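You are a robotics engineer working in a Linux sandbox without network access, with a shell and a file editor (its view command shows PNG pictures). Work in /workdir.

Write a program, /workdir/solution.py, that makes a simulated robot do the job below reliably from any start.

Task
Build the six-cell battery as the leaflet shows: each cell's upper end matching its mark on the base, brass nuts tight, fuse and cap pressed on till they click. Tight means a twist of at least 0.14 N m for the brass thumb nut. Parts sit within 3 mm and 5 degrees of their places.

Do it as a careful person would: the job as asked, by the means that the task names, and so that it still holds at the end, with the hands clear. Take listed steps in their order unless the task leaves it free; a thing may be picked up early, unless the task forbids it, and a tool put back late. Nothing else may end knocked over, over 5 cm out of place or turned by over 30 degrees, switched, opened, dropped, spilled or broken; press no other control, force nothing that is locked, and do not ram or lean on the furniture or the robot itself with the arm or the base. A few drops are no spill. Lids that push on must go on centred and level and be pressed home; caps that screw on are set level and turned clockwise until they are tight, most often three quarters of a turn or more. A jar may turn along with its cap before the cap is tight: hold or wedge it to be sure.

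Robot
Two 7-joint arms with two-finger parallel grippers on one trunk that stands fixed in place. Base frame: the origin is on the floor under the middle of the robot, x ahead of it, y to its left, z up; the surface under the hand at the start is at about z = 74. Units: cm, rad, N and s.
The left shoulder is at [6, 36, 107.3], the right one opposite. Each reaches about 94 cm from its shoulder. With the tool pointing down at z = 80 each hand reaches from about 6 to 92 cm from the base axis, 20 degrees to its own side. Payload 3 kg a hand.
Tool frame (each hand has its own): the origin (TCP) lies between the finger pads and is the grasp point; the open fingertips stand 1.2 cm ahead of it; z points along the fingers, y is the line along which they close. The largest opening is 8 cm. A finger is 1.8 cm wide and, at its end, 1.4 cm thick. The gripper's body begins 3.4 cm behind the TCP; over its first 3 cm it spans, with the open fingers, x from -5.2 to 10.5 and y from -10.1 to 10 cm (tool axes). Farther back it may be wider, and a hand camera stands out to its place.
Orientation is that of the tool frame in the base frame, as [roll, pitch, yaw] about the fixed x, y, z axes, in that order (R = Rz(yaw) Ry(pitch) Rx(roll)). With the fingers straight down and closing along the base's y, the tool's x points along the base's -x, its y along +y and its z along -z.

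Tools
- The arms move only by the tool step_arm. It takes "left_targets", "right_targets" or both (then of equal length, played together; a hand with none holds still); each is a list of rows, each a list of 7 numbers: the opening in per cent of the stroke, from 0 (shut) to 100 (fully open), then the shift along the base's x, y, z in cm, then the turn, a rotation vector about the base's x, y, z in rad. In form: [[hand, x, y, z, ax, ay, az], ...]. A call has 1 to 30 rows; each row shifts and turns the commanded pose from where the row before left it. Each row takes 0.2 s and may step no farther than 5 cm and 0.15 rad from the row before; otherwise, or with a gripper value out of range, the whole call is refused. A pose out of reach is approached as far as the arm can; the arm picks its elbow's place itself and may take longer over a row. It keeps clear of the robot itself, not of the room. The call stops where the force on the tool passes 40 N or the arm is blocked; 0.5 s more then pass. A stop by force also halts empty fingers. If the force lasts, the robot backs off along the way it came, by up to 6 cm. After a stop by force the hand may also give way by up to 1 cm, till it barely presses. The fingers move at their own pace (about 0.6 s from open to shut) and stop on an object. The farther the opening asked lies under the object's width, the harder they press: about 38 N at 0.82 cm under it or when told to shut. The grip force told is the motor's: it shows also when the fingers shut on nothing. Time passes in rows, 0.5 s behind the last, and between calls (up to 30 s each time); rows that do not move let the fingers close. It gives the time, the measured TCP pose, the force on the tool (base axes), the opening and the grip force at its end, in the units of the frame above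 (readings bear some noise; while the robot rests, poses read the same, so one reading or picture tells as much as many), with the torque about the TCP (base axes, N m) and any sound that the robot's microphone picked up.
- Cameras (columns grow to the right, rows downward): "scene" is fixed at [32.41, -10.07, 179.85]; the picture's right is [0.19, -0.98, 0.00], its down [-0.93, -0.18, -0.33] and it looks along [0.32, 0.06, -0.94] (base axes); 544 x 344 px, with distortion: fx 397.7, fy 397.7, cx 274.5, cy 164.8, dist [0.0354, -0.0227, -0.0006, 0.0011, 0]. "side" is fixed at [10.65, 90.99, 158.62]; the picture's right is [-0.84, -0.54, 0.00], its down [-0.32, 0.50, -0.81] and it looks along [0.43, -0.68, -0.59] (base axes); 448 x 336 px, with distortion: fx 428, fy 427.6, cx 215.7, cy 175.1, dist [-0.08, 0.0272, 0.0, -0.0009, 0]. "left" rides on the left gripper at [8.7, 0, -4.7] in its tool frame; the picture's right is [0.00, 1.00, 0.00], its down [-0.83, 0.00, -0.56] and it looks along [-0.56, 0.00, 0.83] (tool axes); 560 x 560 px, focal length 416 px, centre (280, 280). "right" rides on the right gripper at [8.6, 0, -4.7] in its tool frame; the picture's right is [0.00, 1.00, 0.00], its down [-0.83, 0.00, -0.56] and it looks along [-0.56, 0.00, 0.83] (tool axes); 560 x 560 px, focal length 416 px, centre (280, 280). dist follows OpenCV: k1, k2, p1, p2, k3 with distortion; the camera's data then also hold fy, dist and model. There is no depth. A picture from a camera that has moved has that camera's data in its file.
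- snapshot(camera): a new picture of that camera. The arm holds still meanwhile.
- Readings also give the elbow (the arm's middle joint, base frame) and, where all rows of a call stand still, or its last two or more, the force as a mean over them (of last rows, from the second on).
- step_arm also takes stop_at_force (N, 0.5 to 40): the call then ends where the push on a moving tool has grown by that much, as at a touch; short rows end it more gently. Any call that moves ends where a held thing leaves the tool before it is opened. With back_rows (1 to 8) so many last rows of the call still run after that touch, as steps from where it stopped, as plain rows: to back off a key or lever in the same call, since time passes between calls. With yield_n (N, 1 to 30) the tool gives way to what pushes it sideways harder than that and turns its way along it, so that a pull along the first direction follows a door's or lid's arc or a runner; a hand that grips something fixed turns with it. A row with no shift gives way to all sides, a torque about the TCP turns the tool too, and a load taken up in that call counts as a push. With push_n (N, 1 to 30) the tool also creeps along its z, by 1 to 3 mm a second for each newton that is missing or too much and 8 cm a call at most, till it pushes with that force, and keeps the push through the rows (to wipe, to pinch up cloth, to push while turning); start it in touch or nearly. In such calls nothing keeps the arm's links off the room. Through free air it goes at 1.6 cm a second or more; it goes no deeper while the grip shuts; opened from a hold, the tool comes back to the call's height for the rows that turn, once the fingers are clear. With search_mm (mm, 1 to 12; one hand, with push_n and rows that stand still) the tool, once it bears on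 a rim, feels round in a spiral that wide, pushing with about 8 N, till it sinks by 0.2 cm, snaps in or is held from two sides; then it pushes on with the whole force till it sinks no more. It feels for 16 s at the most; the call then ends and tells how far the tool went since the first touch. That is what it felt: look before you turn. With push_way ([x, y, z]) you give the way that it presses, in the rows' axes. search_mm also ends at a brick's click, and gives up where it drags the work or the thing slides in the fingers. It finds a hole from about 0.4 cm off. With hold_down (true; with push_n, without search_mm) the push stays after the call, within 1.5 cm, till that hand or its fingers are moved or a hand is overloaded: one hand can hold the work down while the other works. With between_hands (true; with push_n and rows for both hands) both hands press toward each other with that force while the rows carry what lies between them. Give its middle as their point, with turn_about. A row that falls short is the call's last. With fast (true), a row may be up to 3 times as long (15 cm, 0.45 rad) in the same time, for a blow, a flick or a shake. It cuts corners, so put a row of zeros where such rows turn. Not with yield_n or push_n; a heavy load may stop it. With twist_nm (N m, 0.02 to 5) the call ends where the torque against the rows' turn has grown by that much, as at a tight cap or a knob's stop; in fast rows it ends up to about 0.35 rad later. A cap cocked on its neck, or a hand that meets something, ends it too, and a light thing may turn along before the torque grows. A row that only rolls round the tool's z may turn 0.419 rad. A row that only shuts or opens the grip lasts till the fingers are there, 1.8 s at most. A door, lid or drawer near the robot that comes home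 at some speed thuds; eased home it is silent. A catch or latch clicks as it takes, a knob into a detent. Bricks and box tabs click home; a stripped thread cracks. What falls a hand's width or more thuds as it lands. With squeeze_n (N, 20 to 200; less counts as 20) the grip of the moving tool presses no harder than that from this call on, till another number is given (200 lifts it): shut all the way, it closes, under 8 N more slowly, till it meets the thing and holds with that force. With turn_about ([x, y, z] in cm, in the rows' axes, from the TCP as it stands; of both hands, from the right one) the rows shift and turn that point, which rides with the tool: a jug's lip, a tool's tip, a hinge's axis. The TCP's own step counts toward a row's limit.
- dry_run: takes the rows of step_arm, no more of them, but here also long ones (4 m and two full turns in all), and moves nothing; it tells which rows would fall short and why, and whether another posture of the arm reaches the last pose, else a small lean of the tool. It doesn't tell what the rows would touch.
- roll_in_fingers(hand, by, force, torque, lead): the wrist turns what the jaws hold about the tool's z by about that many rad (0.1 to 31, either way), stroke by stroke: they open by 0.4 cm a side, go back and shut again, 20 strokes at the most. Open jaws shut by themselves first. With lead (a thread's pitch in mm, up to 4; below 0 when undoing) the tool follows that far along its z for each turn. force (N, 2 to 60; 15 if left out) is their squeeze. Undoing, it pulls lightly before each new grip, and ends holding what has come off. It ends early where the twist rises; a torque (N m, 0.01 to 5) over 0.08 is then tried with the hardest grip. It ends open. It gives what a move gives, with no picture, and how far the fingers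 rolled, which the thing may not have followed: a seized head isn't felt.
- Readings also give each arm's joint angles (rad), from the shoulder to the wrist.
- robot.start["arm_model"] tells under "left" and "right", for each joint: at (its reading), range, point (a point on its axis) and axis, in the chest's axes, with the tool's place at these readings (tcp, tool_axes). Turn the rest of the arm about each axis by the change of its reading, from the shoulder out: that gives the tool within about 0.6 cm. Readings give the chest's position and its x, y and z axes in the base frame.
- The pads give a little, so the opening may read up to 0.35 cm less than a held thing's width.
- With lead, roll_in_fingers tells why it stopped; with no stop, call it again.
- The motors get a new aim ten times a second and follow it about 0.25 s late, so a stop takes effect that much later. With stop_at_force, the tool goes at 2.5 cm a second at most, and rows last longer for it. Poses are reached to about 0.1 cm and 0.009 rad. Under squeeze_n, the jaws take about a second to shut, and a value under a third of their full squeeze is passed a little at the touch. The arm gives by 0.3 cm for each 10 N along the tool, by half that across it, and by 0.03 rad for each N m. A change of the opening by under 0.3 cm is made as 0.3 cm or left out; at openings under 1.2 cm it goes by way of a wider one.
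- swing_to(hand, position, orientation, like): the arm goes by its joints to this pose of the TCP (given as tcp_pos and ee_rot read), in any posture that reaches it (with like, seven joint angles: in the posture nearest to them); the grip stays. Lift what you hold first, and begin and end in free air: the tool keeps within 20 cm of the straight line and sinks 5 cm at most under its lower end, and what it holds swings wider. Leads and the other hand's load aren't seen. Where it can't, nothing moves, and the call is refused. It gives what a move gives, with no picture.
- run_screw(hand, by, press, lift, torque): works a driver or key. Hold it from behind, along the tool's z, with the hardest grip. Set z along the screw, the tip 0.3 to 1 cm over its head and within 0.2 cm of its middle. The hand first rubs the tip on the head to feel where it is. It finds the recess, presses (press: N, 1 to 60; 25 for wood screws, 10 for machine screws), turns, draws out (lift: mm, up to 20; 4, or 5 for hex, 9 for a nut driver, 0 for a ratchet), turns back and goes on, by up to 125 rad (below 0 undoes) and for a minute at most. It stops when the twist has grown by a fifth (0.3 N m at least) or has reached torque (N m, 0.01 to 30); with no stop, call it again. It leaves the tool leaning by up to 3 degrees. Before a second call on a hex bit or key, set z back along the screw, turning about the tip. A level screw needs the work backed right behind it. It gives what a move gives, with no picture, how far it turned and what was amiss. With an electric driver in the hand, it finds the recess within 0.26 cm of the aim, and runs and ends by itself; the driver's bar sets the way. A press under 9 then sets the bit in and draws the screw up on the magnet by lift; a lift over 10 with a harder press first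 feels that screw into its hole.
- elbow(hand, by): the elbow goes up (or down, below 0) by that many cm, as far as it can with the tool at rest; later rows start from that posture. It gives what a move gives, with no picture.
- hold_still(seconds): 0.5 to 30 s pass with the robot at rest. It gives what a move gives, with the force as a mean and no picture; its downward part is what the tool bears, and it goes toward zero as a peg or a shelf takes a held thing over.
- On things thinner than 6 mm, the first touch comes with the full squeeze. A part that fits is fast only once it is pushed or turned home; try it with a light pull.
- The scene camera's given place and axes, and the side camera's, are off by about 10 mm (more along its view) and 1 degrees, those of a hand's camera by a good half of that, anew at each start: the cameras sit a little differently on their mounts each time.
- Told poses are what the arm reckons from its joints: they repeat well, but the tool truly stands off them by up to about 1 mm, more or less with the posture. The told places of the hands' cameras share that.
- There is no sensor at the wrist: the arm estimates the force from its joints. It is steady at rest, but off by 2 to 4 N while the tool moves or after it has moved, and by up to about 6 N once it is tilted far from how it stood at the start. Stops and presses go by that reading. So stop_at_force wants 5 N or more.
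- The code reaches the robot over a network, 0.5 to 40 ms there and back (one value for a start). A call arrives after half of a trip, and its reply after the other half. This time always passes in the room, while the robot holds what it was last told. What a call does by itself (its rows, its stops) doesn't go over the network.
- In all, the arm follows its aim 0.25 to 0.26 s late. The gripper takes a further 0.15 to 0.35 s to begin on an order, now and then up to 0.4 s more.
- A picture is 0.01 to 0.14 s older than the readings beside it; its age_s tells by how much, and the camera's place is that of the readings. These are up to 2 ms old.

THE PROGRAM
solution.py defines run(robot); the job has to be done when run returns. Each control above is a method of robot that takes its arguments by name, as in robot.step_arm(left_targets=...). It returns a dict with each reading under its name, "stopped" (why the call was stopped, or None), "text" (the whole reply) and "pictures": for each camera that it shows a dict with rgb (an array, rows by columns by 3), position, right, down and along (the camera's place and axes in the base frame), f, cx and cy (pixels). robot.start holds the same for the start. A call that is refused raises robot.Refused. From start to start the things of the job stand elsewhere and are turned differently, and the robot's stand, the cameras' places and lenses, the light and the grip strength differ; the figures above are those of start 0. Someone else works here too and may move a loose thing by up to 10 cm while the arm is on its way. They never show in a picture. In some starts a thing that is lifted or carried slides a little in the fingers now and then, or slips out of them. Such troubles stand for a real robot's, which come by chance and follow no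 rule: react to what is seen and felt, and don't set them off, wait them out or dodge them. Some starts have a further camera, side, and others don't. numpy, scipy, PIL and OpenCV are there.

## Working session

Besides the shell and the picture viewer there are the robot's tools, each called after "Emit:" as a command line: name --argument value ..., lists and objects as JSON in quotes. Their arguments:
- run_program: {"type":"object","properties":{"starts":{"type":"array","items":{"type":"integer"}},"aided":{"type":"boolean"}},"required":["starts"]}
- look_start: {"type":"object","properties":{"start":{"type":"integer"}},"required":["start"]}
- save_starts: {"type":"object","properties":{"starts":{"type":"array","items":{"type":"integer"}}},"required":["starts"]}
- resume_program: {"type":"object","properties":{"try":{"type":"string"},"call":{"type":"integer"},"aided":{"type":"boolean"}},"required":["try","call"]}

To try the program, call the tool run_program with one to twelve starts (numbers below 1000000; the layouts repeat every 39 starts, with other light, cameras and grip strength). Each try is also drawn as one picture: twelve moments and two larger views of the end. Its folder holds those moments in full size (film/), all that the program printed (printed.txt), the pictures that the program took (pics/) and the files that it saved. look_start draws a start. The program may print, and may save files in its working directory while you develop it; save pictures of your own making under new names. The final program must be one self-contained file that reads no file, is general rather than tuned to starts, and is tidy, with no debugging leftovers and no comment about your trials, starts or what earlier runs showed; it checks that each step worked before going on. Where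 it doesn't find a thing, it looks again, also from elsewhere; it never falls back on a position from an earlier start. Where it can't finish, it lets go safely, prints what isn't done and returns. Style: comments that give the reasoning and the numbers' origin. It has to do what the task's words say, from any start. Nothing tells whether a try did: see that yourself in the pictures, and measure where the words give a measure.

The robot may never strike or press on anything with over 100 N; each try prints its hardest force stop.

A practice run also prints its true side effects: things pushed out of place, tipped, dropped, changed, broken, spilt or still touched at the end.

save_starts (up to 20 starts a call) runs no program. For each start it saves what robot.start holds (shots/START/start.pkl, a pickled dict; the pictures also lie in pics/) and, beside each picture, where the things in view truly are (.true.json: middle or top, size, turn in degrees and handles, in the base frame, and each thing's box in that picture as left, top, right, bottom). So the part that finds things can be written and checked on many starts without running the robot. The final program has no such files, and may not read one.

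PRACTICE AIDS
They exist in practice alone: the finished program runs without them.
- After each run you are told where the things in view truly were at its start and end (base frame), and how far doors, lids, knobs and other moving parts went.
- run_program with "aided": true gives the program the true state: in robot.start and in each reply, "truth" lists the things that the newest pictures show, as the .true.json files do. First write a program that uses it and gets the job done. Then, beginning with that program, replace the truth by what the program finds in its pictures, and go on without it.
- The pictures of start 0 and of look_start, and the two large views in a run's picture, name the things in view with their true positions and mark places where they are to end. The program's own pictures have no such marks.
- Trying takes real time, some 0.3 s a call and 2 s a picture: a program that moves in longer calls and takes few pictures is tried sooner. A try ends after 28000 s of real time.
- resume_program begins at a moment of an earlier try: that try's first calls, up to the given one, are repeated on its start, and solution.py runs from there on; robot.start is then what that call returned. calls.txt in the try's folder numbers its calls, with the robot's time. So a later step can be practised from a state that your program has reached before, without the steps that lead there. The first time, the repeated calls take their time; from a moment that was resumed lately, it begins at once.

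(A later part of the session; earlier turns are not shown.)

```bash
cd /workdir && cat src/g_plan.py
```

```text
# ---------------------------------------------------------------------------
# Planning: how to take a part, and how to hold the tool where it goes
# ---------------------------------------------------------------------------

# Ways to hold each kind: the point between the pads, the tool's yaw, the width there, the
# least height of the fingertips over the part's underside, and a cost.
def strip_holds(width, thickness):
    # Held 4 cm toward the camera, a strip has its near post under the camera's strut,
    # where the hand is highest, so it can be guided far down the posts.
    return [((x * np.cos(yaw), 0, thickness / 2), yaw + np.pi, width, thickness / 2 - 0.2, 0.1 * abs(x - 4))
            for x in (4, 3, 5.5, 7, 1.5, 0, -2, -4, -6.5) for yaw in (0, np.pi)]


ALL_ROUND = np.arange(24) * 15 * DEG
HOLDS = {
    BASE: [((x, 0, 8.5), yaw, 0.5, 7.8, 0) for x in (-POST_X, POST_X) for yaw in (np.pi / 2, -np.pi / 2)],
    LINK: strip_holds(2.8, 0.6), BLACK: strip_holds(2.8, 1.2), GREY: strip_holds(2.8, 1.2),
    COVER: strip_holds(3.2, 1.0),
    # The board is too thin for its edges; it is held by its fuse block, or else by its socket.
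    BOARD: [((x, 0, 1.0), yaw, width, 0.5, cost + 0.3 * (x * np.cos(yaw) > 0))
            for x, width, cost in ((FUSE_X, 1.4, 0), (SOCKET_X, 0.84, 1.5)) for yaw in (0, np.pi)],
    # Held this high, a cell stands in its hole before the hand comes down to the posts.
    **{kind: [((0, 0, 6.1), yaw, 2.1, 5.2, 0) for yaw in ALL_ROUND] for kind in CELLS},
    NUT: [((0, 0, 0.75), yaw, 1.95, 0.18, 0) for yaw in ALL_ROUND],
    CAP: [((0, 0, 1.0), k * np.pi / 2, (1.35, 2.15)[k % 2], 0.5, (0.3, 0)[k % 2]) for k in range(4)],
    FUSE: [*[((0, -0.35, 0.45), yaw, 2.85, 0.08, 0) for yaw in (np.pi / 2, -np.pi / 2)],
           *[((0, -0.4, 0.45), yaw, 3.2, 0.1, 0.5) for yaw in (0, np.pi)]],
}
# Leans about the line of closing. Over the table the camera comes down at 25 degrees one way,
# the box on the hand's back at 45 the other way.
PITCHES = np.array([0, 8, -8, 15, -15, 23, -23, 31, -31, -39]) * DEG
# Turns (about the tool's x and z) off a square grip; the jaws bring the part round as they shut.
SKEWS = np.array([(0, 0), (9, 0), (-9, 0), (17, 0), (-17, 0), (26, 0), (-26, 0), (0, 22), (0, -22),
                  (12, 22), (12, -22), (-12, 22), (-12, -22)]) * DEG


def toppled_holds(kind, lie):
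    """Holds for a toppled part, in its rest frame: across it, best at its top end, or from top to bottom.

    The latter may be off its middle, for what has rolled up against something."""
    length, width, height = np.ptp(apply(lie, kind.corners), axis=0)
    floor = max(height / 2 - 0.8, 0.1)
    places = ((2.5, 0), (0, 1), (-2.5, 1.2)) if kind in CELLS else ((0, 0),)
    return [*[((x, 0, height / 2), yaw, width, floor, cost) for x, cost in places for yaw in (0, np.pi)],
            *[((0, y, height / 2), yaw, length, floor, (kind in CELLS) + 2 * abs(y))
              for y in (0, 0.4 * width, -0.4 * width) for yaw in (np.pi / 2, -np.pi / 2)]]


class Grasp:
    """One way to take a part: the tool's pose, and the part's pose in the shut jaws."""

    def __init__(self, part, hold, pitch, skew):
        point, yaw, self.width, floor, cost = hold
        self.part, self.square = part, not skew.any()
        lie = part.kind.lie(part.pose)
        # The lower corner of a fingertip, 0.9 from its middle, just keeps its height.
        ahead = TIP - (point[2] - floor - 0.9 * abs(np.sin(pitch))) / np.cos(pitch)
        centred = inverse(lie) @ pose(point, tool_axes(yaw, lean_toward(yaw, pitch)))
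        self.opening = min(self.width + 1.2 + 1.5 * abs(skew[1]), STROKE)
        tool = part.pose @ centred @ pose(axes=turn((skew[0], 0, skew[1]))) @ pose((0, 0, -ahead))
        # A finger that dips beside the part has to stay over what the part rests on.
        rests_on = max(apply(part.pose, part.kind.corners)[:, 2].min(), TABLE - 0.1) + 0.05
        lowest = apply(tool, finger_points(self.opening))[:, 2].min()
        shallow = max(rests_on - lowest, 0) / max(-tool[2, 2], 0.3)
        self.tool = tool @ pose((0, 0, -shallow))
        self.held = inverse(centred @ pose((0, 0, -ahead - shallow)))
        self.bite = point[2] * 2 - floor - shallow
        self.cost = cost + 2 * lean_of(tool) + 4 * np.abs(skew).sum() + 2 * shallow
        if toppled(lie):
            # What counts more is the tool's lean after a quarter turn toward upright; 75 degrees is too much.
            self.cost += 6 * min(lean_of(centred) - tilt_of(lie) + np.pi / 2, 75 * DEG) - 1.5 * lean_of(tool) - 5


def grasps(part, skewed):
    """Square grasps, or skewed ones, that leave the pads at least 3 mm of the part."""
    kind = BASE if part.kind in BUILT else part.kind
    if kind in (BASE, *CELLS) and skewed:
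        return []
    skews = SKEWS[1:None if kind in (CAP, FUSE) else 7] if skewed else SKEWS[:1]
    holds = toppled_holds(kind, kind.lie(part.pose)) if toppled(part.pose) else HOLDS[kind]
    found = [Grasp(part, hold, pitch, skew) for hold in holds for skew in skews
             for pitch in PITCHES[:1 if kind is BASE else None]]
    return [grasp for grasp in found if grasp.bite > 0.3]


def crowding(relief, tool, opening):
    """A cost for how near the hand comes to things; None if it would touch a known one."""
    hand, fingers = apply(tool, HAND), apply(tool, finger_points(opening))
    if headroom(relief.narrow, hand) < 0.3 or headroom(relief.narrow, fingers) < -0.15:
        return None
    room = headroom(relief.wide, hand)
    return (0.5 * np.clip(1.2 - room, 0, 1) + 4 * (room < 0.3) + 0.3 * (headroom(relief.wide, fingers) < -0.15)
            + 1.5 * np.clip(0.5 - headroom(relief.clutter, hand), 0, 2.5)
            + 1.5 * np.clip(-0.2 - headroom(relief.clutter, fingers), 0, 1.5))


def strain(arm, tool):
    """A cost for how near a pose is to the ends of the arm's reach and of its wrist's turn."""
    cramped = max(33 - distance(tool[:2, 3], arm.shoulder[:2]), 0)
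    return 0.1 * (max(4 - arm.reach_left(tool), 0) + cramped) + 0.15 * (arm.wrist_turn(tool) / np.pi * 2) ** 2


class Step:
    """A part's place on the battery; heights are its underside's, over the base's underside.

    It meets the battery at mouth, is on its way in once it is bite lower, and ends at seat.
    force is what that may take."""

    def __init__(self, kind, x, mouth, bite, seat, force):
        self.kind, self.x, self.mouth, self.bite, self.seat, self.force = kind, x, mouth, bite, seat, force
        self.upright = FUSE_UP if kind is FUSE else np.eye(4)
        shape = [Prism('purple', 2.85, 0.84, 0, 1.95, 0.05)] if kind is FUSE else kind.shape
        self.shape = [prism.moved(x, seat) for prism in shape]

    def place(self, battery, z, spin=0.0):
        """The part's pose at a height. It stays level: a fitted lean is mostly the fit's error."""
        return level(apply(battery, (self.x, 0, z)), yaw_of(battery) + spin) @ self.upright

    def feet(self, where):
        """The points of the part's underside that have to be right: its holes, or its middle."""
        return apply(where @ inverse(self.upright), np.outer((-1, 1), EX) * (POST_X if self.kind.long else 0.3))

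    def spins(self, arm, battery, held):
        """The turns about the upright at which the part may go on."""
        if self.kind in (BOARD, COVER):
            return [0.0]
        tool = self.place(battery, self.mouth) @ inverse(held)
        if self.kind is NUT:
            # As far anticlockwise as the wrist goes, ready for the first stroke.
            return [150 * DEG - arm.wrist_turn(tool)]
        # The fingers that hold a cell have to stand across the row.
        spin = yaw_of(battery) + np.pi / 2 - np.arctan2(tool[1, 1], tool[0, 1]) if self.kind in CELLS else 0.0
        return [spin, spin + np.pi]


# The leaflet's order. The base's marks read + - + - + - along x, and the board's socket and
# the cover's small window go to the + end. Seats follow from the parts' thicknesses.
MARKS = (PLUS, MINUS) * 3
STEPS = [Step(LINK, 0, POST_TOP, 0.6, 1.0, 7), Step(BLACK, 0, POST_TOP, 0.6, 1.6, 7),
         *[Step(kind, x, 2.8, 0.6, 1.6, 12) for kind, x in zip(MARKS, CELL_X)],
         Step(GREY, 0, POST_TOP, 0.6, 7.6, 8), Step(BOARD, 0, POST_TOP, 0.6, 8.8, 7),
         Step(COVER, 0, POST_TOP, 0.6, 9.0, 7),
         *[Step(NUT, x, POST_TOP, 0.15, NUT_SEAT, 12) for x in (POST_X, -POST_X)],
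         Step(FUSE, FUSE_X, 11.7, 0.6, 10.5, 14), Step(CAP, SOCKET_X, 10.8, 0.2, 10.1, 10)]
# The battery after so many steps.
BUILT = [BASE]
for next_step in STEPS:
    # From above, it is the cover that gives the battery away, once that is on.
    BUILT.append(Kind('base', BUILT[-1].shape + next_step.shape, 1, floor=0.25,
                      sign=len(BUILT[-1].shape) if next_step.kind is COVER else BUILT[-1].sign))


def puts(arm, held, step, battery, relief):
    """(cost, spin, height of release) for all clear ways to put a held part on, cheapest first."""
    found = []
    for spin in step.spins(arm, battery, held):
        tool = step.place(battery, step.seat, spin) @ inverse(held)
        # A nut is turned by the wrist, so it needs upright fingers; a fuse lay flat, so it can't have them.
        if abs(tool[2, 1]) > 0.12 or lean_of(tool) > {NUT: 4, FUSE: 72}.get(step.kind, 25) * DEG:
            continue
        # Only with the camera on top are the fuse's blades and its slots both seen edge on.
        if step.kind is FUSE and tool[2, 0] < 0:
            continue
        # The two lowest strips may be let go early: the posts guide them the rest of the way.
        early = max(0.3 - headroom(relief.wide, apply(tool, HAND)), 0)
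        ends = [tool, step.place(battery, step.mouth + 2, spin) @ inverse(held)]
        if early > (5 if step.kind in (LINK, BLACK) else 0):
            continue
        if all(map(arm.might_reach, ends)) and arm.wrist_clear(relief, tool):
            lean = 0 if step.kind is FUSE else lean_of(tool)
            found.append((0.4 * early + lean + strain(arm, tool), spin, step.seat + early))
    return sorted(found)


def restings(kind, held, opening):
    """(lie, tool pose in the rest frame) for the ways to set a held part down, most upright first.

    The tool leans about its line of closing as far as the table lets it. What is then less than
    30 degrees short of a side falls onto that side; a tall cell has to stand straight."""
    found = {}
    for pitch in np.arange(-70, 71) * DEG:
        tool = pose(axes=tool_axes(0, lean_toward(0, pitch)))
        low = apply(tool, np.vstack([apply(held, kind.corners), finger_points(opening)]))[:, 2].min()
        tool = shifted(tool, -low * EZ)
        flat = kind.flat(tool @ held, 0)
        askew, rank = tilt_of(kind.rest_frame(tool @ held)), round(tilt_of(flat) / np.pi * 2)
        if apply(tool, HAND)[:, 2].min() > 0.4 and askew < (6 if kind in CELLS else 30) * DEG:
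            option = askew + 0.01 * abs(pitch), kind.lie(flat), inverse(kind.rest_frame(flat)) @ tool
            found[rank] = min(found.get(rank, option), option, key=lambda option: option[0])
    return [found[rank][1:] for rank in sorted(found) if rank == 0 or not kind.long and rank == 1]


class Bench:
    """What is known to lie where, and the choices that follow from it."""

    # Setting a part down and taking it again is worth about this much in the costs above.
    DETOUR = 2.0

    def __init__(self, arms):
        self.arms, self.room, self.battery, self.loose = arms, None, None, []
        # Places where the fingers met something on the way down, and finds that a close look disproved.
        self.blocked, self.decoys = [], []

    def relief(self, without=None):
        return Relief(self.room, [part for part in (self.battery, *self.loose) if part is not without])

    def hiding(self, part):
        return hiding([other for other in (self.battery, *self.loose) if other is not part], part.middle)

    def picks(self, part, relief, skewed):
        """(cost, arm, grasp) for all clear ways to take a part, cheapest first."""
        found = []
        for grasp in grasps(part, skewed):
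            able = [arm for arm in self.arms if arm.might_reach(grasp.tool)]
            # The last 3 cm go along the fingers, so that stretch is checked at both ends.
            if able and crowding(relief, grasp.tool @ pose((0, 0, -3)), grasp.opening) is not None:
                cost = crowding(relief, grasp.tool, grasp.opening)
                if cost is not None:
                    tips = apply(grasp.tool, [(0, y, TIP) for y in (-2, 2)])
                    cost += 2 * sum(np.linalg.norm(tips - place, axis=1).min() < 1.2 for place in self.blocked)
                    sight = np.linspace(part.middle + EZ, apply(grasp.tool, CAMERA[:3, 3] - 5 * EZ), 20)
                    cost += 1.5 * (headroom(relief.narrow, sight) < 0)
                    found += [(grasp.cost + cost + strain(arm, grasp.tool), arm, grasp) for arm in able]
        return sorted(found, key=lambda pick: pick[0])

    def any_pick(self, part, relief):
        """The cheapest way to take a part that the robot's dry run allows, or None."""
        found = self.picks(part, relief, False)
        if not found or found[0][0] > 1.5:
            found = sorted(found + self.picks(part, relief, True), key=lambda pick: pick[0])
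        return next((pick for pick in found[:12] if pick[1].reaches(pick[2].tool)), None)

    def direct_pick(self, part, step, without, tries=8):
        """The same, among the ways that let the part go straight on to its place."""
        relief, ways = self.relief(without), []
        for cost, arm, grasp in self.picks(part, relief, False):
            for more, spin, height in puts(arm, grasp.held, step, self.battery.pose, relief):
                goal = step.place(self.battery.pose, height, spin) @ inverse(grasp.held)
                ways.append((cost + more, arm, grasp, goal))
        return next((way[:3] for way in sorted(ways, key=lambda way: way[0])[:tries]
                     if way[1].reaches(way[2].tool, shifted(way[3], 5 * EZ), way[3])), None)

    def next_pick(self, step, parts):
        """The best way to take one of the parts, or else to take something that is in its way."""
        options = [self.direct_pick(part, step, part) for part in parts if step]
        options = [option for option in options if option]
        if min([option[0] for option in options], default=9) > self.DETOUR:
            others = filter(None, [self.any_pick(part, self.relief(part)) for part in parts])
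            options += [(cost + self.DETOUR, arm, grasp) for cost, arm, grasp in others]
        if min([option[0] for option in options], default=9) > 2 * self.DETOUR:
            options += [option for part in parts for option in self.clearing_picks(part)]
        return min(options, key=lambda option: option[0], default=None)

    def clearing_picks(self, part):
        """Ways to take a neighbour that keeps the hand from a part."""
        near = {other: Relief(self.room, [other]) for other in self.loose
                if other is not part and other.gap(part.middle) < 18}
        fixed = Relief(self.room, [self.battery] * (part is not self.battery))
        ways = []
        for cost, _, grasp in [*self.picks(part, fixed, False)[:60], *self.picks(part, fixed, True)[:60]]:
            blockers = [other for other, relief in near.items() if crowding(relief, grasp.tool, grasp.opening) is None]
            if blockers:
                ways.append((cost + 1.5 * self.DETOUR * len(blockers), blockers))
        tried = []
        for cost, blockers in sorted(ways, key=lambda way: way[0]):
            for other in blockers:
                if other not in tried:
                    tried.append(other)
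                    pick = self.any_pick(other, self.relief(other))
                    if pick:
                        return [(cost + pick[0], *pick[1:])]
        return []

    def best_put(self, arm, step):
        """(spin, height of release) for the part in the hand, or None if it can't go on as it is held."""
        for _, spin, height in puts(arm, arm.held, step, self.battery.pose, self.relief(arm.load)):
            goal = step.place(self.battery.pose, height, spin) @ inverse(arm.held)
            if arm.reaches(shifted(goal, 5 * EZ), goal):
                return spin, height
        return None

    def best_spot(self, arm, part, lie, resting, opening, first_cost, judge):
        """(cost, tool pose) for setting a part down on the bare table, or None.

        first_cost rates a spot quickly; judge, which is slow, rates the part lying there."""
        relief = self.relief(part)
        taken = cv2.dilate(((relief.narrow > 0) | ~self.room.bare).astype(np.uint8), disc(1.5))
        footprint = apply(lie, part.kind.surface[::len(part.kind.surface) // 150])
        options = []
        for x, y in itertools.product(np.arange(40, 74, 2.0), np.arange(-30, 27, 2.0)):
            here = []
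            for yaw in yaw_of(part.pose) + np.arange(12) * 30 * DEG:
                spot = level((x, y, TABLE), yaw)
                tool = spot @ resting
                if not taken[map_cells(apply(spot, footprint))].any() and arm.might_reach(tool):
                    cost = crowding(relief, tool, opening)
                    if cost is not None and arm.wrist_clear(relief, tool):
                        lying = Part(part.kind, spot @ lie)
                        here.append((cost + strain(arm, tool) + first_cost(lying), tool, lying))
            options += sorted(here, key=lambda option: option[0])[:None if part.kind.alike or toppled(lie) else 1]
        best = np.inf, None
        for cost, tool, lying in sorted(options, key=lambda option: option[0])[:60]:
            # Good enough is good enough: each judgement takes a few dry runs.
            if cost + 1.0 > best[0]:
                break
            cost += judge(lying)
            if cost < best[0] and arm.reaches(shifted(tool, 8 * EZ), tool):
                best = cost, tool
        return None if best[1] is None else best

    def staging_spot(self, arm, step):
        """Where to set the part in the hand down: ready for this step, or else out of the way."""
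        part = arm.load
        others = [cKDTree(other.points[::20, :2]) for other in (self.battery, *self.loose) if other is not part]
        finished = Relief(self.room, [Part(BUILT[-1], self.battery.pose), *[p for p in self.loose if p is not part]])
        wanted = step and part.kind is step.kind

        def first_cost(lying):
            # The hand is 20 cm wide, so parts within half of that hinder each other, tall ones most.
            gaps = np.array([tree.query(lying.middle[:2])[0] for tree in others])
            tall = part.kind in CELLS and not wanted
            return (0.02 * distance(lying.middle[:2], (56, 0)) + 0.15 * max(11 - gaps[0], 0)
                    + (0.2 if tall else 0.02) * np.maximum(12 - gaps, 0).sum())

        def judge(lying):
            ready = wanted and not toppled(lying.pose)
            pick = self.direct_pick(lying, step, part, 2) if ready else self.any_pick(lying, finished)
            return pick[0] if pick else 20

        opening = min(arm.width + 1.2, STROKE)
        return next(filter(None, (self.best_spot(arm, part, *way, opening, first_cost, judge)
                                  for way in restings(part.kind, arm.held, opening))), None)

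    def awkwardness(self, base):
        """A quick cost for building where a base stands: too far, too near, or hemming parts in."""
        posts = apply(base.pose, [(x, 0, 0) for x in (-POST_X, POST_X)])
        far = max(distance(post[:2], arm.shoulder[:2]) for post in posts for arm in self.arms)
        ring = (posts[:, None] + 13 * np.array([EX, -EX, EY, -EY])).reshape(-1, 3)
        gaps = [np.linalg.norm(np.maximum(np.abs(apply(inverse(base.pose), part.middle)[:2]) - (9, 0), 0))
                for part in self.loose]
        # Upright fingers reach 80 cm from a shoulder; 4 are kept in hand.
        return (0.6 * max(far - 76, 0) + 0.5 * max(38 - posts[:, 0].min(), 0)
                + 0.5 * max(self.room.leaflets[map_cells(ring)].max() - 6, 0)
                + 0.3 * np.maximum(8 - np.array(gaps), 0).sum())

    def dead_ends(self, base):
        """A slow cost for what could not be done at all with the base standing there."""
        relief, fuse = Relief(self.room, [Part(BUILT[-1], base.pose)]), STEPS[-2]
        held = Grasp(Part(FUSE, pose(TABLE * EZ)), HOLDS[FUSE][0], 23 * DEG, np.zeros(2)).held
        fuse_fits = any(arm.reaches(fuse.place(base.pose, height, spin) @ inverse(held)) for arm in self.arms
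                        for _, spin, height in puts(arm, held, fuse, base.pose, relief))
        relief = Relief(self.room, [base])
        stuck = [part for part in self.loose if base.gap(part.middle) < 12
                 and not any(self.picks(part, relief, skewed) for skewed in (False, True))]
        return 10 * (len(stuck) + (not fuse_fits))

    def better_site(self):
        """(arm, grasp, tool pose) for moving the base to a handier place, or None if it may stay."""
        base = self.battery
        staying = self.awkwardness(base) + self.dead_ends(base)
        if staying < 1.5 * self.DETOUR:
            return None

        def first_cost(other):
            move = difference(base.pose, other.pose)
            return self.awkwardness(other) + 0.06 * np.linalg.norm(move[:2]) + 0.5 * abs(move[5])

        options = []
        for cost, arm, grasp in self.picks(base, self.relief(base), False)[:3]:
            spot = arm.reaches(grasp.tool) and self.best_spot(
                arm, base, np.eye(4), inverse(grasp.held), grasp.opening, first_cost, self.dead_ends)
            if spot and cost + spot[0] + 0.5 * self.DETOUR < staying:
                options.append((cost + spot[0], arm, grasp, spot[1]))
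        return min(options, key=lambda option: option[0])[1:] if options else None

    def hemmed_in(self):
        """The loose parts that would be a good deal harder to take once the battery is built."""
        def cost(part, battery):
            return min([pick[0] for pick in self.picks(part, Relief(self.room, [battery]), False)], default=9)

        built = Part(BUILT[-1], self.battery.pose)
        return [part for part in self.loose if part.kind not in (LINK, BLACK) and self.battery.gap(part.middle) < 12
                and cost(part, built) > cost(part, self.battery) + (0.3 if part.kind is NUT else 1.2)]
```

```bash
cd /workdir && cat src/h_job.py
```

```text
# ---------------------------------------------------------------------------
# Handling: looking, taking, setting down
# ---------------------------------------------------------------------------

# The left camera's places (x, y) and the tool's lean for looking the bench over; the right
# ones are mirrored. From 42 cm up, they show every place from several sides.
SURVEY = [(36, 32, 14), (36, 18, 14), (36, 4, 14), (46, 4, -18), (46, 18, -18), (46, 32, -18),
          (62, 32, -18), (62, 18, -18), (62, 4, -18)]
# Each further survey looks from a little elsewhere: a shift, and a turn.
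ELSEWHERE = [((0, 0, 0), 0), ((4, 6, -4), -20), ((-2, -5, -6), 15), ((6, 10, 2), 30)]


def camera_at(place, yaw, pitch):
    axes = tool_axes(yaw, lean_toward(yaw, pitch))
    return pose(place - axes @ CAMERA[:3, 3], axes)


def marks_agree(views, base):
    """Whether the marks on the base read as the leaflet has them: red for plus, black for minus."""
    area = block_points((-0.75, 0.75), (MARK_Y - 0.3, MARK_Y + 0.3), (1, 1), 0.15)
    for x, kind in zip(CELL_X, MARKS):
        points = apply(base, area + (x, 0, 0))
        colours = np.hstack([view.colours(view.project(points)[None])[:, view.sees(points)] for view in views])
        if not colours.size or (likeness(colours, 'red').sum() > likeness(colours, 'black').sum()) != (kind is PLUS):
            return False
    return True


class Handling:
    def __init__(self, robot):
        self.rig = Rig(robot)
        self.arms = [Arm(self.rig, side) for side in ('left', 'right')]
        self.arms[1].other, self.arms[0].other = self.arms
        self.bench = Bench(self.arms)
        self.surveys, self.done = 0, 0

    def go(self, arm, target):
        """Up, across and down to the target, or to the lowest place over it that is 1.5 cm clear."""
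        arm.other.park()
        relief = self.bench.relief(arm.load)
        heights = np.maximum(relief.wide, relief.clutter)
        points = np.vstack([HAND, finger_points(arm.opening)])
        if arm.load:
            points = np.vstack([points, apply(arm.held, arm.load.kind.surface[::10])])

        def lack(tool):
            return max(1.5 - headroom(heights, apply(tool, points)), 0)

        target = shifted(target, lack(target) * EZ)
        if distance(arm.aim[:2, 3], target[:2, 3]) > 15 and arm.load is not self.bench.battery:
            # On a long way, keep over a standing cell's height: one may have been moved.
            heights = np.maximum(heights, 7.6)
        for top in np.arange(min(arm.aim[2, 3], target[2, 3]), 112, 1.0):
            up, over = (at_height(end, max(end[2, 3], top)) for end in (arm.aim, target))
            if not any(lack(tool) > 0.05 for tool in [up, *arm.path(up, over, 1.5)]):
                break
        # A row's pause at each corner keeps the arm from cutting it.
        corners = [corner for corner, end in ((up, arm.aim), (over, target)) if corner[2, 3] > end[2, 3] + 0.01] * 2
        arm.move(*sorted(corners, key=lambda corner: corner is over), target)

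    def views_from(self, arm, tool, spread):
        """Two views, from spread cm to both sides of a tool pose, the nearer one first."""
        places = [tool @ pose((0, y, 0)) for y in (-spread, spread)]
        views = []
        for place in sorted(places, key=lambda place: distance(place[:3, 3], arm.aim[:3, 3])):
            # At the end of its reach the arm looks from a little nearer.
            inward = unit((arm.shoulder - place[:3, 3]) * (1, 1, 0))
            self.go(arm, shifted(place, inward * max(1.5 - arm.reach_left(place), 0)))
            views.append(arm.look())
        return views

    def calibrate(self, arm, views):
        """Learn a camera's white and its mount's error from views all round the base."""
        camera = arm.camera
        camera.white = table_colour([view.rgb for view in views])

        def fitted(guess, views):
            camera.mount = np.eye(4)
            where, share = fit(BASE.shape, views, guess, [1, 1, 0.002, 0.003, 0.003, 0.1],
                               (1.5, 1, 0.5, 0.25, 0.1, 0.05), with_mount=True)
            return where, share * painted_share(BASE, views, where)

        camera.mount = np.eye(4)
        guesses = [at_height(guess, TABLE) for guess, _ in proposals(BASE, views, 1)]
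        if not guesses:
            raise Trouble('the base was not found')
        middle = guesses[0][:3, 3] + 3 * EZ
        # Turning the wrist shows the mount's error across the tool, leaning it the error along it.
        stands = [(0, 26), (-24, 30), (14, 34), (-12, 24), (-30, 26), (0, 36), (-34, 34)]
        close = []
        for k, wrist in enumerate((-145, -100, -50, 0, 50, 100, 145)[::arm.sign]):
            for pitch, span in stands[k % 3:] + stands[:k % 3]:
                tool = camera_at(middle, arm.bearing(middle) + (wrist - 45 * arm.sign) * DEG, pitch * DEG)
                tool = shifted(tool, -span * (tool @ CAMERA)[:3, 2])
                hand = apply(tool, np.vstack([HAND, TIP * EZ]))
                # The room isn't mapped yet, so the hand stays high and well short of the leaflets.
                if arm.might_reach(tool) and hand[:, 2].min() > 89 and np.all(hand[:, 0] < 58 + hand[:, 2] / 4):
                    arm.move(tool)
                    close.append(arm.look())
                    break
        views = close + best_views(BASE, views, guesses[0])
        guess = max((guesses[0], guesses[0] @ level((0, 0, 0), np.pi)), key=lambda guess: fitted(guess, views)[1])
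        where, score = fitted(guess, views)
        worst = min(painted_share(BASE, [view], where) for view in close)
        log('CAL', arm.side, len(close), round(score, 2), round(worst, 2), difference(np.eye(4), camera.mount), marks_agree(views, where))  #DBG
        if score < BASE.floor or worst < 0.4 or not marks_agree(views, where):
            raise Trouble('the base did not look the same from all sides')
        camera.calibrated = True

    def find_battery(self, views):
        """Find the base with all that is on it so far, and tell its ends apart."""
        before = self.bench.battery
        found = search(BUILT[self.done], views, 1, [], [before.pose] if before else [])
        if not found:
            raise Trouble('the base was not found')
        # Once parts hide its marks, it is taken to point the way it did.
        ends = [level((*found[0].middle[:2], TABLE), yaw_of(found[0].pose) + flip) for flip in (0, np.pi)]
        ends = [end for end in ends if (end[:3, 0] @ before.pose[:3, 0] > 0 if self.done else marks_agree(views, end))]
        if not ends:
            raise Trouble('the marks on the base could not be read')
        self.bench.battery = found[0]
        self.bench.battery.pose = ends[0]

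    def missing(self, kind):
        """How many parts of a kind are neither on the battery, nor in a hand, nor seen on the bench."""
        parts = [*self.bench.loose, *[arm.load for arm in self.arms if arm.load]]
        return sum(step.kind is kind for step in STEPS[self.done:]) - sum(part.kind is kind for part in parts)

    def survey(self, placed=()):
        """Look the whole bench over. placed are parts that may be on the battery, as steps."""
        shift, yaw = ELSEWHERE[self.surveys % len(ELSEWHERE)]
        self.surveys += 1
        views, bench = [], self.bench
        for arm in self.arms[::-1]:
            arm.park()
        for arm in self.arms:
            own = []
            if not arm.load and arm.opening < STROKE:
                arm.grip(STROKE)
            for x, y, pitch in SURVEY:
                arm.swing(camera_at(np.add((x, y, 116), shift) * (1, arm.sign, 1), arm.sign * yaw * DEG, pitch * DEG))
                own.append(arm.look())
            if not arm.camera.calibrated:
                self.calibrate(arm, own)
            arm.park()
            views += own
        log('SURVEYED')  #DBG
        self.find_battery(views)
        known = [bench.battery, *[Part(step.kind, step.place(bench.battery.pose, step.seat)) for step in placed]]
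        before, bench.loose = bench.loose, []

        def find(kind, **how):
            decoys = [part for part in bench.decoys if part.kind is kind]
            bench.loose += search(kind, views, self.missing(kind), known + bench.loose + decoys, **how)

        for kind in KIT:
            find(kind, last_seen=[part.pose for part in before if part.kind is kind])
        # What is not found upright may have toppled, or been taken for a decoy by mistake.
        for kind in (*CELLS, *SMALL):
            find(kind, lie=kind.lies()[1])
        bench.decoys = [part for part in bench.decoys if not self.missing(part.kind)]
        bench.room = Room(views, known + bench.loose)
        report(self)  #DBG

    def inspect(self, arm, grasp):
        """Measure a part from close by."""
        part, kind, hidden_by = grasp.part, grasp.part.kind, self.bench.hiding(grasp.part)
        arm.opening = max(grasp.opening, 6)
        views = self.views_from(arm, grasp.tool @ pose((0, 0, -9)), 4)
        where, score = match(kind, views, part.pose, 0.6, hidden_by)
        if kind in SMALL and score > PRESENT:
            where = likeliest_lie(kind, views, where, hidden_by)
        score = confirm(kind, views, where, [0.01] * 6, (0.07,), hidden_by)[1]
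        log('INSPECT', kind.name, round(score, 2), where[:3, 3], round(tilt_of(where) / DEG), difference(part.pose, where))  #DBG
        if score < 1.25 * kind.floor:
            self.bench.loose.remove(part)
            self.bench.decoys.append(part)
            raise Trouble(f'the {kind.name} is not where it seemed to be')
        # The camera looks at a slant, so an error in height is one in place too; a shelf's height is exact.
        frame = kind.rest_frame(where)
        shelf = TABLE + min(SHELVES[:2], key=lambda shelf: abs(TABLE + shelf - frame[2, 3]))
        part.square = tilt_of(frame) < 7 * DEG and frame[2, 3] < shelf + 0.3
        if kind in SMALL and part.square:
            where = kind.flat(where, shelf)
            where = fit(kind.shape, views, where, [0.3, 0.3, 1e-3, 1e-4, 1e-4, 0.05 if kind.alike else 1e-3],
                        (0.3, 0.15, 0.07), hidden_by, kind.rest_frame(where))[0]
        part.pose, part.inspected = kind.over_table(where), True

    def take(self, arm, grasp):
        part = grasp.part
        before = grasp.tool @ pose((0, 0, -3))
        arm.opening = grasp.opening
        self.go(arm, before)
        if not arm.move(before, stop_at_force=8):
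            self.bench.blocked.append(apply(grasp.tool, (0, 2, TIP)))
            raise Trouble(f'the hand did not get to the {part.kind.name}')
        # One more look, from so near that little can change before the fingers shut.
        view, hidden_by = arm.look(), self.bench.hiding(part)
        where, score = confirm(part.kind, [view], part.pose, [0.2, 0.2, 0.003, 0.001, 0.001, 0.01],
                               (0.2, 0.1, 0.05), hidden_by, level(part.middle, 0))
        if view.sees(part.points, hidden_by).mean() < 0.3:
            where, score = part.pose, 1.0
        log('TAKE', arm.side, part.kind.name, round(score, 2), 'cost', round(grasp.cost, 1), 'lean', round(lean_of(grasp.tool) / DEG), grasp.square, difference(part.pose, where))  #DBG
        if score < PRESENT:
            raise Trouble(f'the {part.kind.name} is no longer where it was')
        tool = shifted(grasp.tool, apply(where, part.kind.middle) - part.middle)
        if not arm.move(tool, pace=1, stop_at_force=7):
            if distance(arm.pose[:3, 3], tool[:3, 3]) > 0.35:
                self.bench.blocked += list(apply(tool, [(0, y, TIP) for y in (-2, 2)]))
                arm.move(before)
                raise Trouble(f'the fingers met something beside the {part.kind.name}')
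            arm.move(arm.aim @ pose((0, 0, -0.1)))
        as_it_lay = inverse(arm.pose) @ where
        width = arm.grip(0, squeeze_n=200)
        log('GRIP', width, grasp.width)  #DBG
        # Held by two edges, a part reads wider; the pads give by up to 0.35.
        if not max(grasp.width - 0.5, 0.25) < width < grasp.width + 0.8:
            arm.grip(grasp.opening)
            arm.move(before)
            raise Trouble(f'the fingers did not get hold of the {part.kind.name}')
        # The jaws centre the part between them; along them it stays where it was.
        off = apply(as_it_lay, part.kind.middle) - apply(grasp.held, part.kind.middle)
        arm.load, arm.held = part, shifted(grasp.held, off * (1, 0, 1) * grasp.square)
        part.square &= grasp.square
        if part is not self.bench.battery:
            self.bench.loose.remove(part)
            # Slowly, until a cell is out of its rack.
            arm.move(shifted(arm.aim, 3.5 * EZ), pace=1.2)
            self.measure_load(arm, as_it_lay)

    def measure_load(self, arm, *other_guesses):
        """See how the part sits in the fingers. Gives the view, with the part hiding what is behind it."""
        view, kind = arm.look(past_load=False), arm.load.kind
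        pads = view.tool @ pose((0, 0, 0.6))
        # A cell or the fuse may be partly in its hole.
        hidden_by = self.bench.battery.solids(-0.06) if kind in (*CELLS, FUSE) else ()

        def fitted(held, spread, frame=pads):
            where, merit = confirm(kind, [view], view.tool @ held, spread, (0.3, 0.15, 0.07, 0.04), hidden_by, frame)
            return inverse(view.tool) @ where, merit

        held, score = arm.held, 0.0
        if kind in SMALL and arm.load.square:
            # One view tells a small part's distance and lean poorly. They are known better from
            # how it was taken, so at first it is only thought to have slid down.
            up = (view.tool @ arm.held)[:3, 2]
            across = unit(np.cross(pads[:3, 1], up))
            frame = pose(pads[:3, 3], np.column_stack([across, np.cross(up, across), up]))
            spread = [0.03 if kind is FUSE else 0.002, 0.05, 0.2, 0.001, 0.001, 0.02 if kind.alike else 0.001]
            held, score = max((fitted(arm.held @ pose(-slide * EZ), spread, frame) for slide in (0, 0.4)),
                              key=lambda fit: fit[1])
            score *= 1.5
        # Between flat pads a part can slide along them and swing about the line of closing.
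        slid = [pose((x, 0, 0.6 + z), turn(swing * EY)) @ pose((0, 0, -0.6)) @ arm.held
                for swing in (0, 0.12, -0.12, 0.3, -0.3, 0.6, -0.6) for x, z in ((0, 0), (0, 0.5), (0.5, 0), (-0.5, 0))]
        k = -1  #DBG
        for k, guess in enumerate([slid[0], *other_guesses, *slid[1:]]):
            if score > PLAIN:
                break
            askew = 0.1 if 0 < k <= len(other_guesses) else 0.01
            found, merit = fitted(guess, [0.3, 0.1, 0.3, askew, 0.1, askew])
            # A small box looks much the same after a swing, so a swing has to earn its place.
            merit *= 1 - 0.6 * min(np.linalg.norm(difference(arm.held, found)[3:]), 0.6) * (k > len(other_guesses))
            if merit > score:
                held, score, arm.load.square = found, merit, False
        change = inverse(arm.held @ pose(kind.middle)) @ held @ pose(kind.middle)  #DBG
        log('HELD', kind.name, round(score, 2), k, difference(np.eye(4), change))  #DBG
        if score < PRESENT:
            raise Trouble(f'the {kind.name} could not be made out in the fingers')
        arm.held = held
        view.solids += Part(kind, view.tool @ held).solids()
        return view

    def let_go(self, arm):
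        if arm.load:
            arm.load = None
            arm.grip(arm.width + 1.3)
        arm.move(shifted(arm.aim, 3 * EZ), pace=1.5)

    def set_down(self, arm, tool):
        part = arm.load
        self.go(arm, tool)
        if part is not self.bench.battery:
            # It may have slid on the way. Then the tool stops that much higher; a swing needs a new plan.
            before = arm.held
            self.measure_load(arm)
            if part.kind in CELLS and np.linalg.norm(difference(before, arm.held)[3:]) > 5 * DEG:
                return
            low = [apply(tool @ held, part.kind.corners)[:, 2].min() for held in (before, arm.held)]
            tool = shifted(tool, max(low[0] - low[1], 0) * EZ)
        arm.move(shifted(tool, 0.05 * EZ), pace=0.5, stop_at_force=6)
        part.pose = part.kind.flat(arm.pose @ arm.held, TABLE)
        part.inspected = False
        log('DOWN', part.kind.name, part.pose[:3, 3], round(yaw_of(part.pose) / DEG))  #DBG
        if part is not self.bench.battery:
            self.bench.loose.append(part)
        self.let_go(arm)
```

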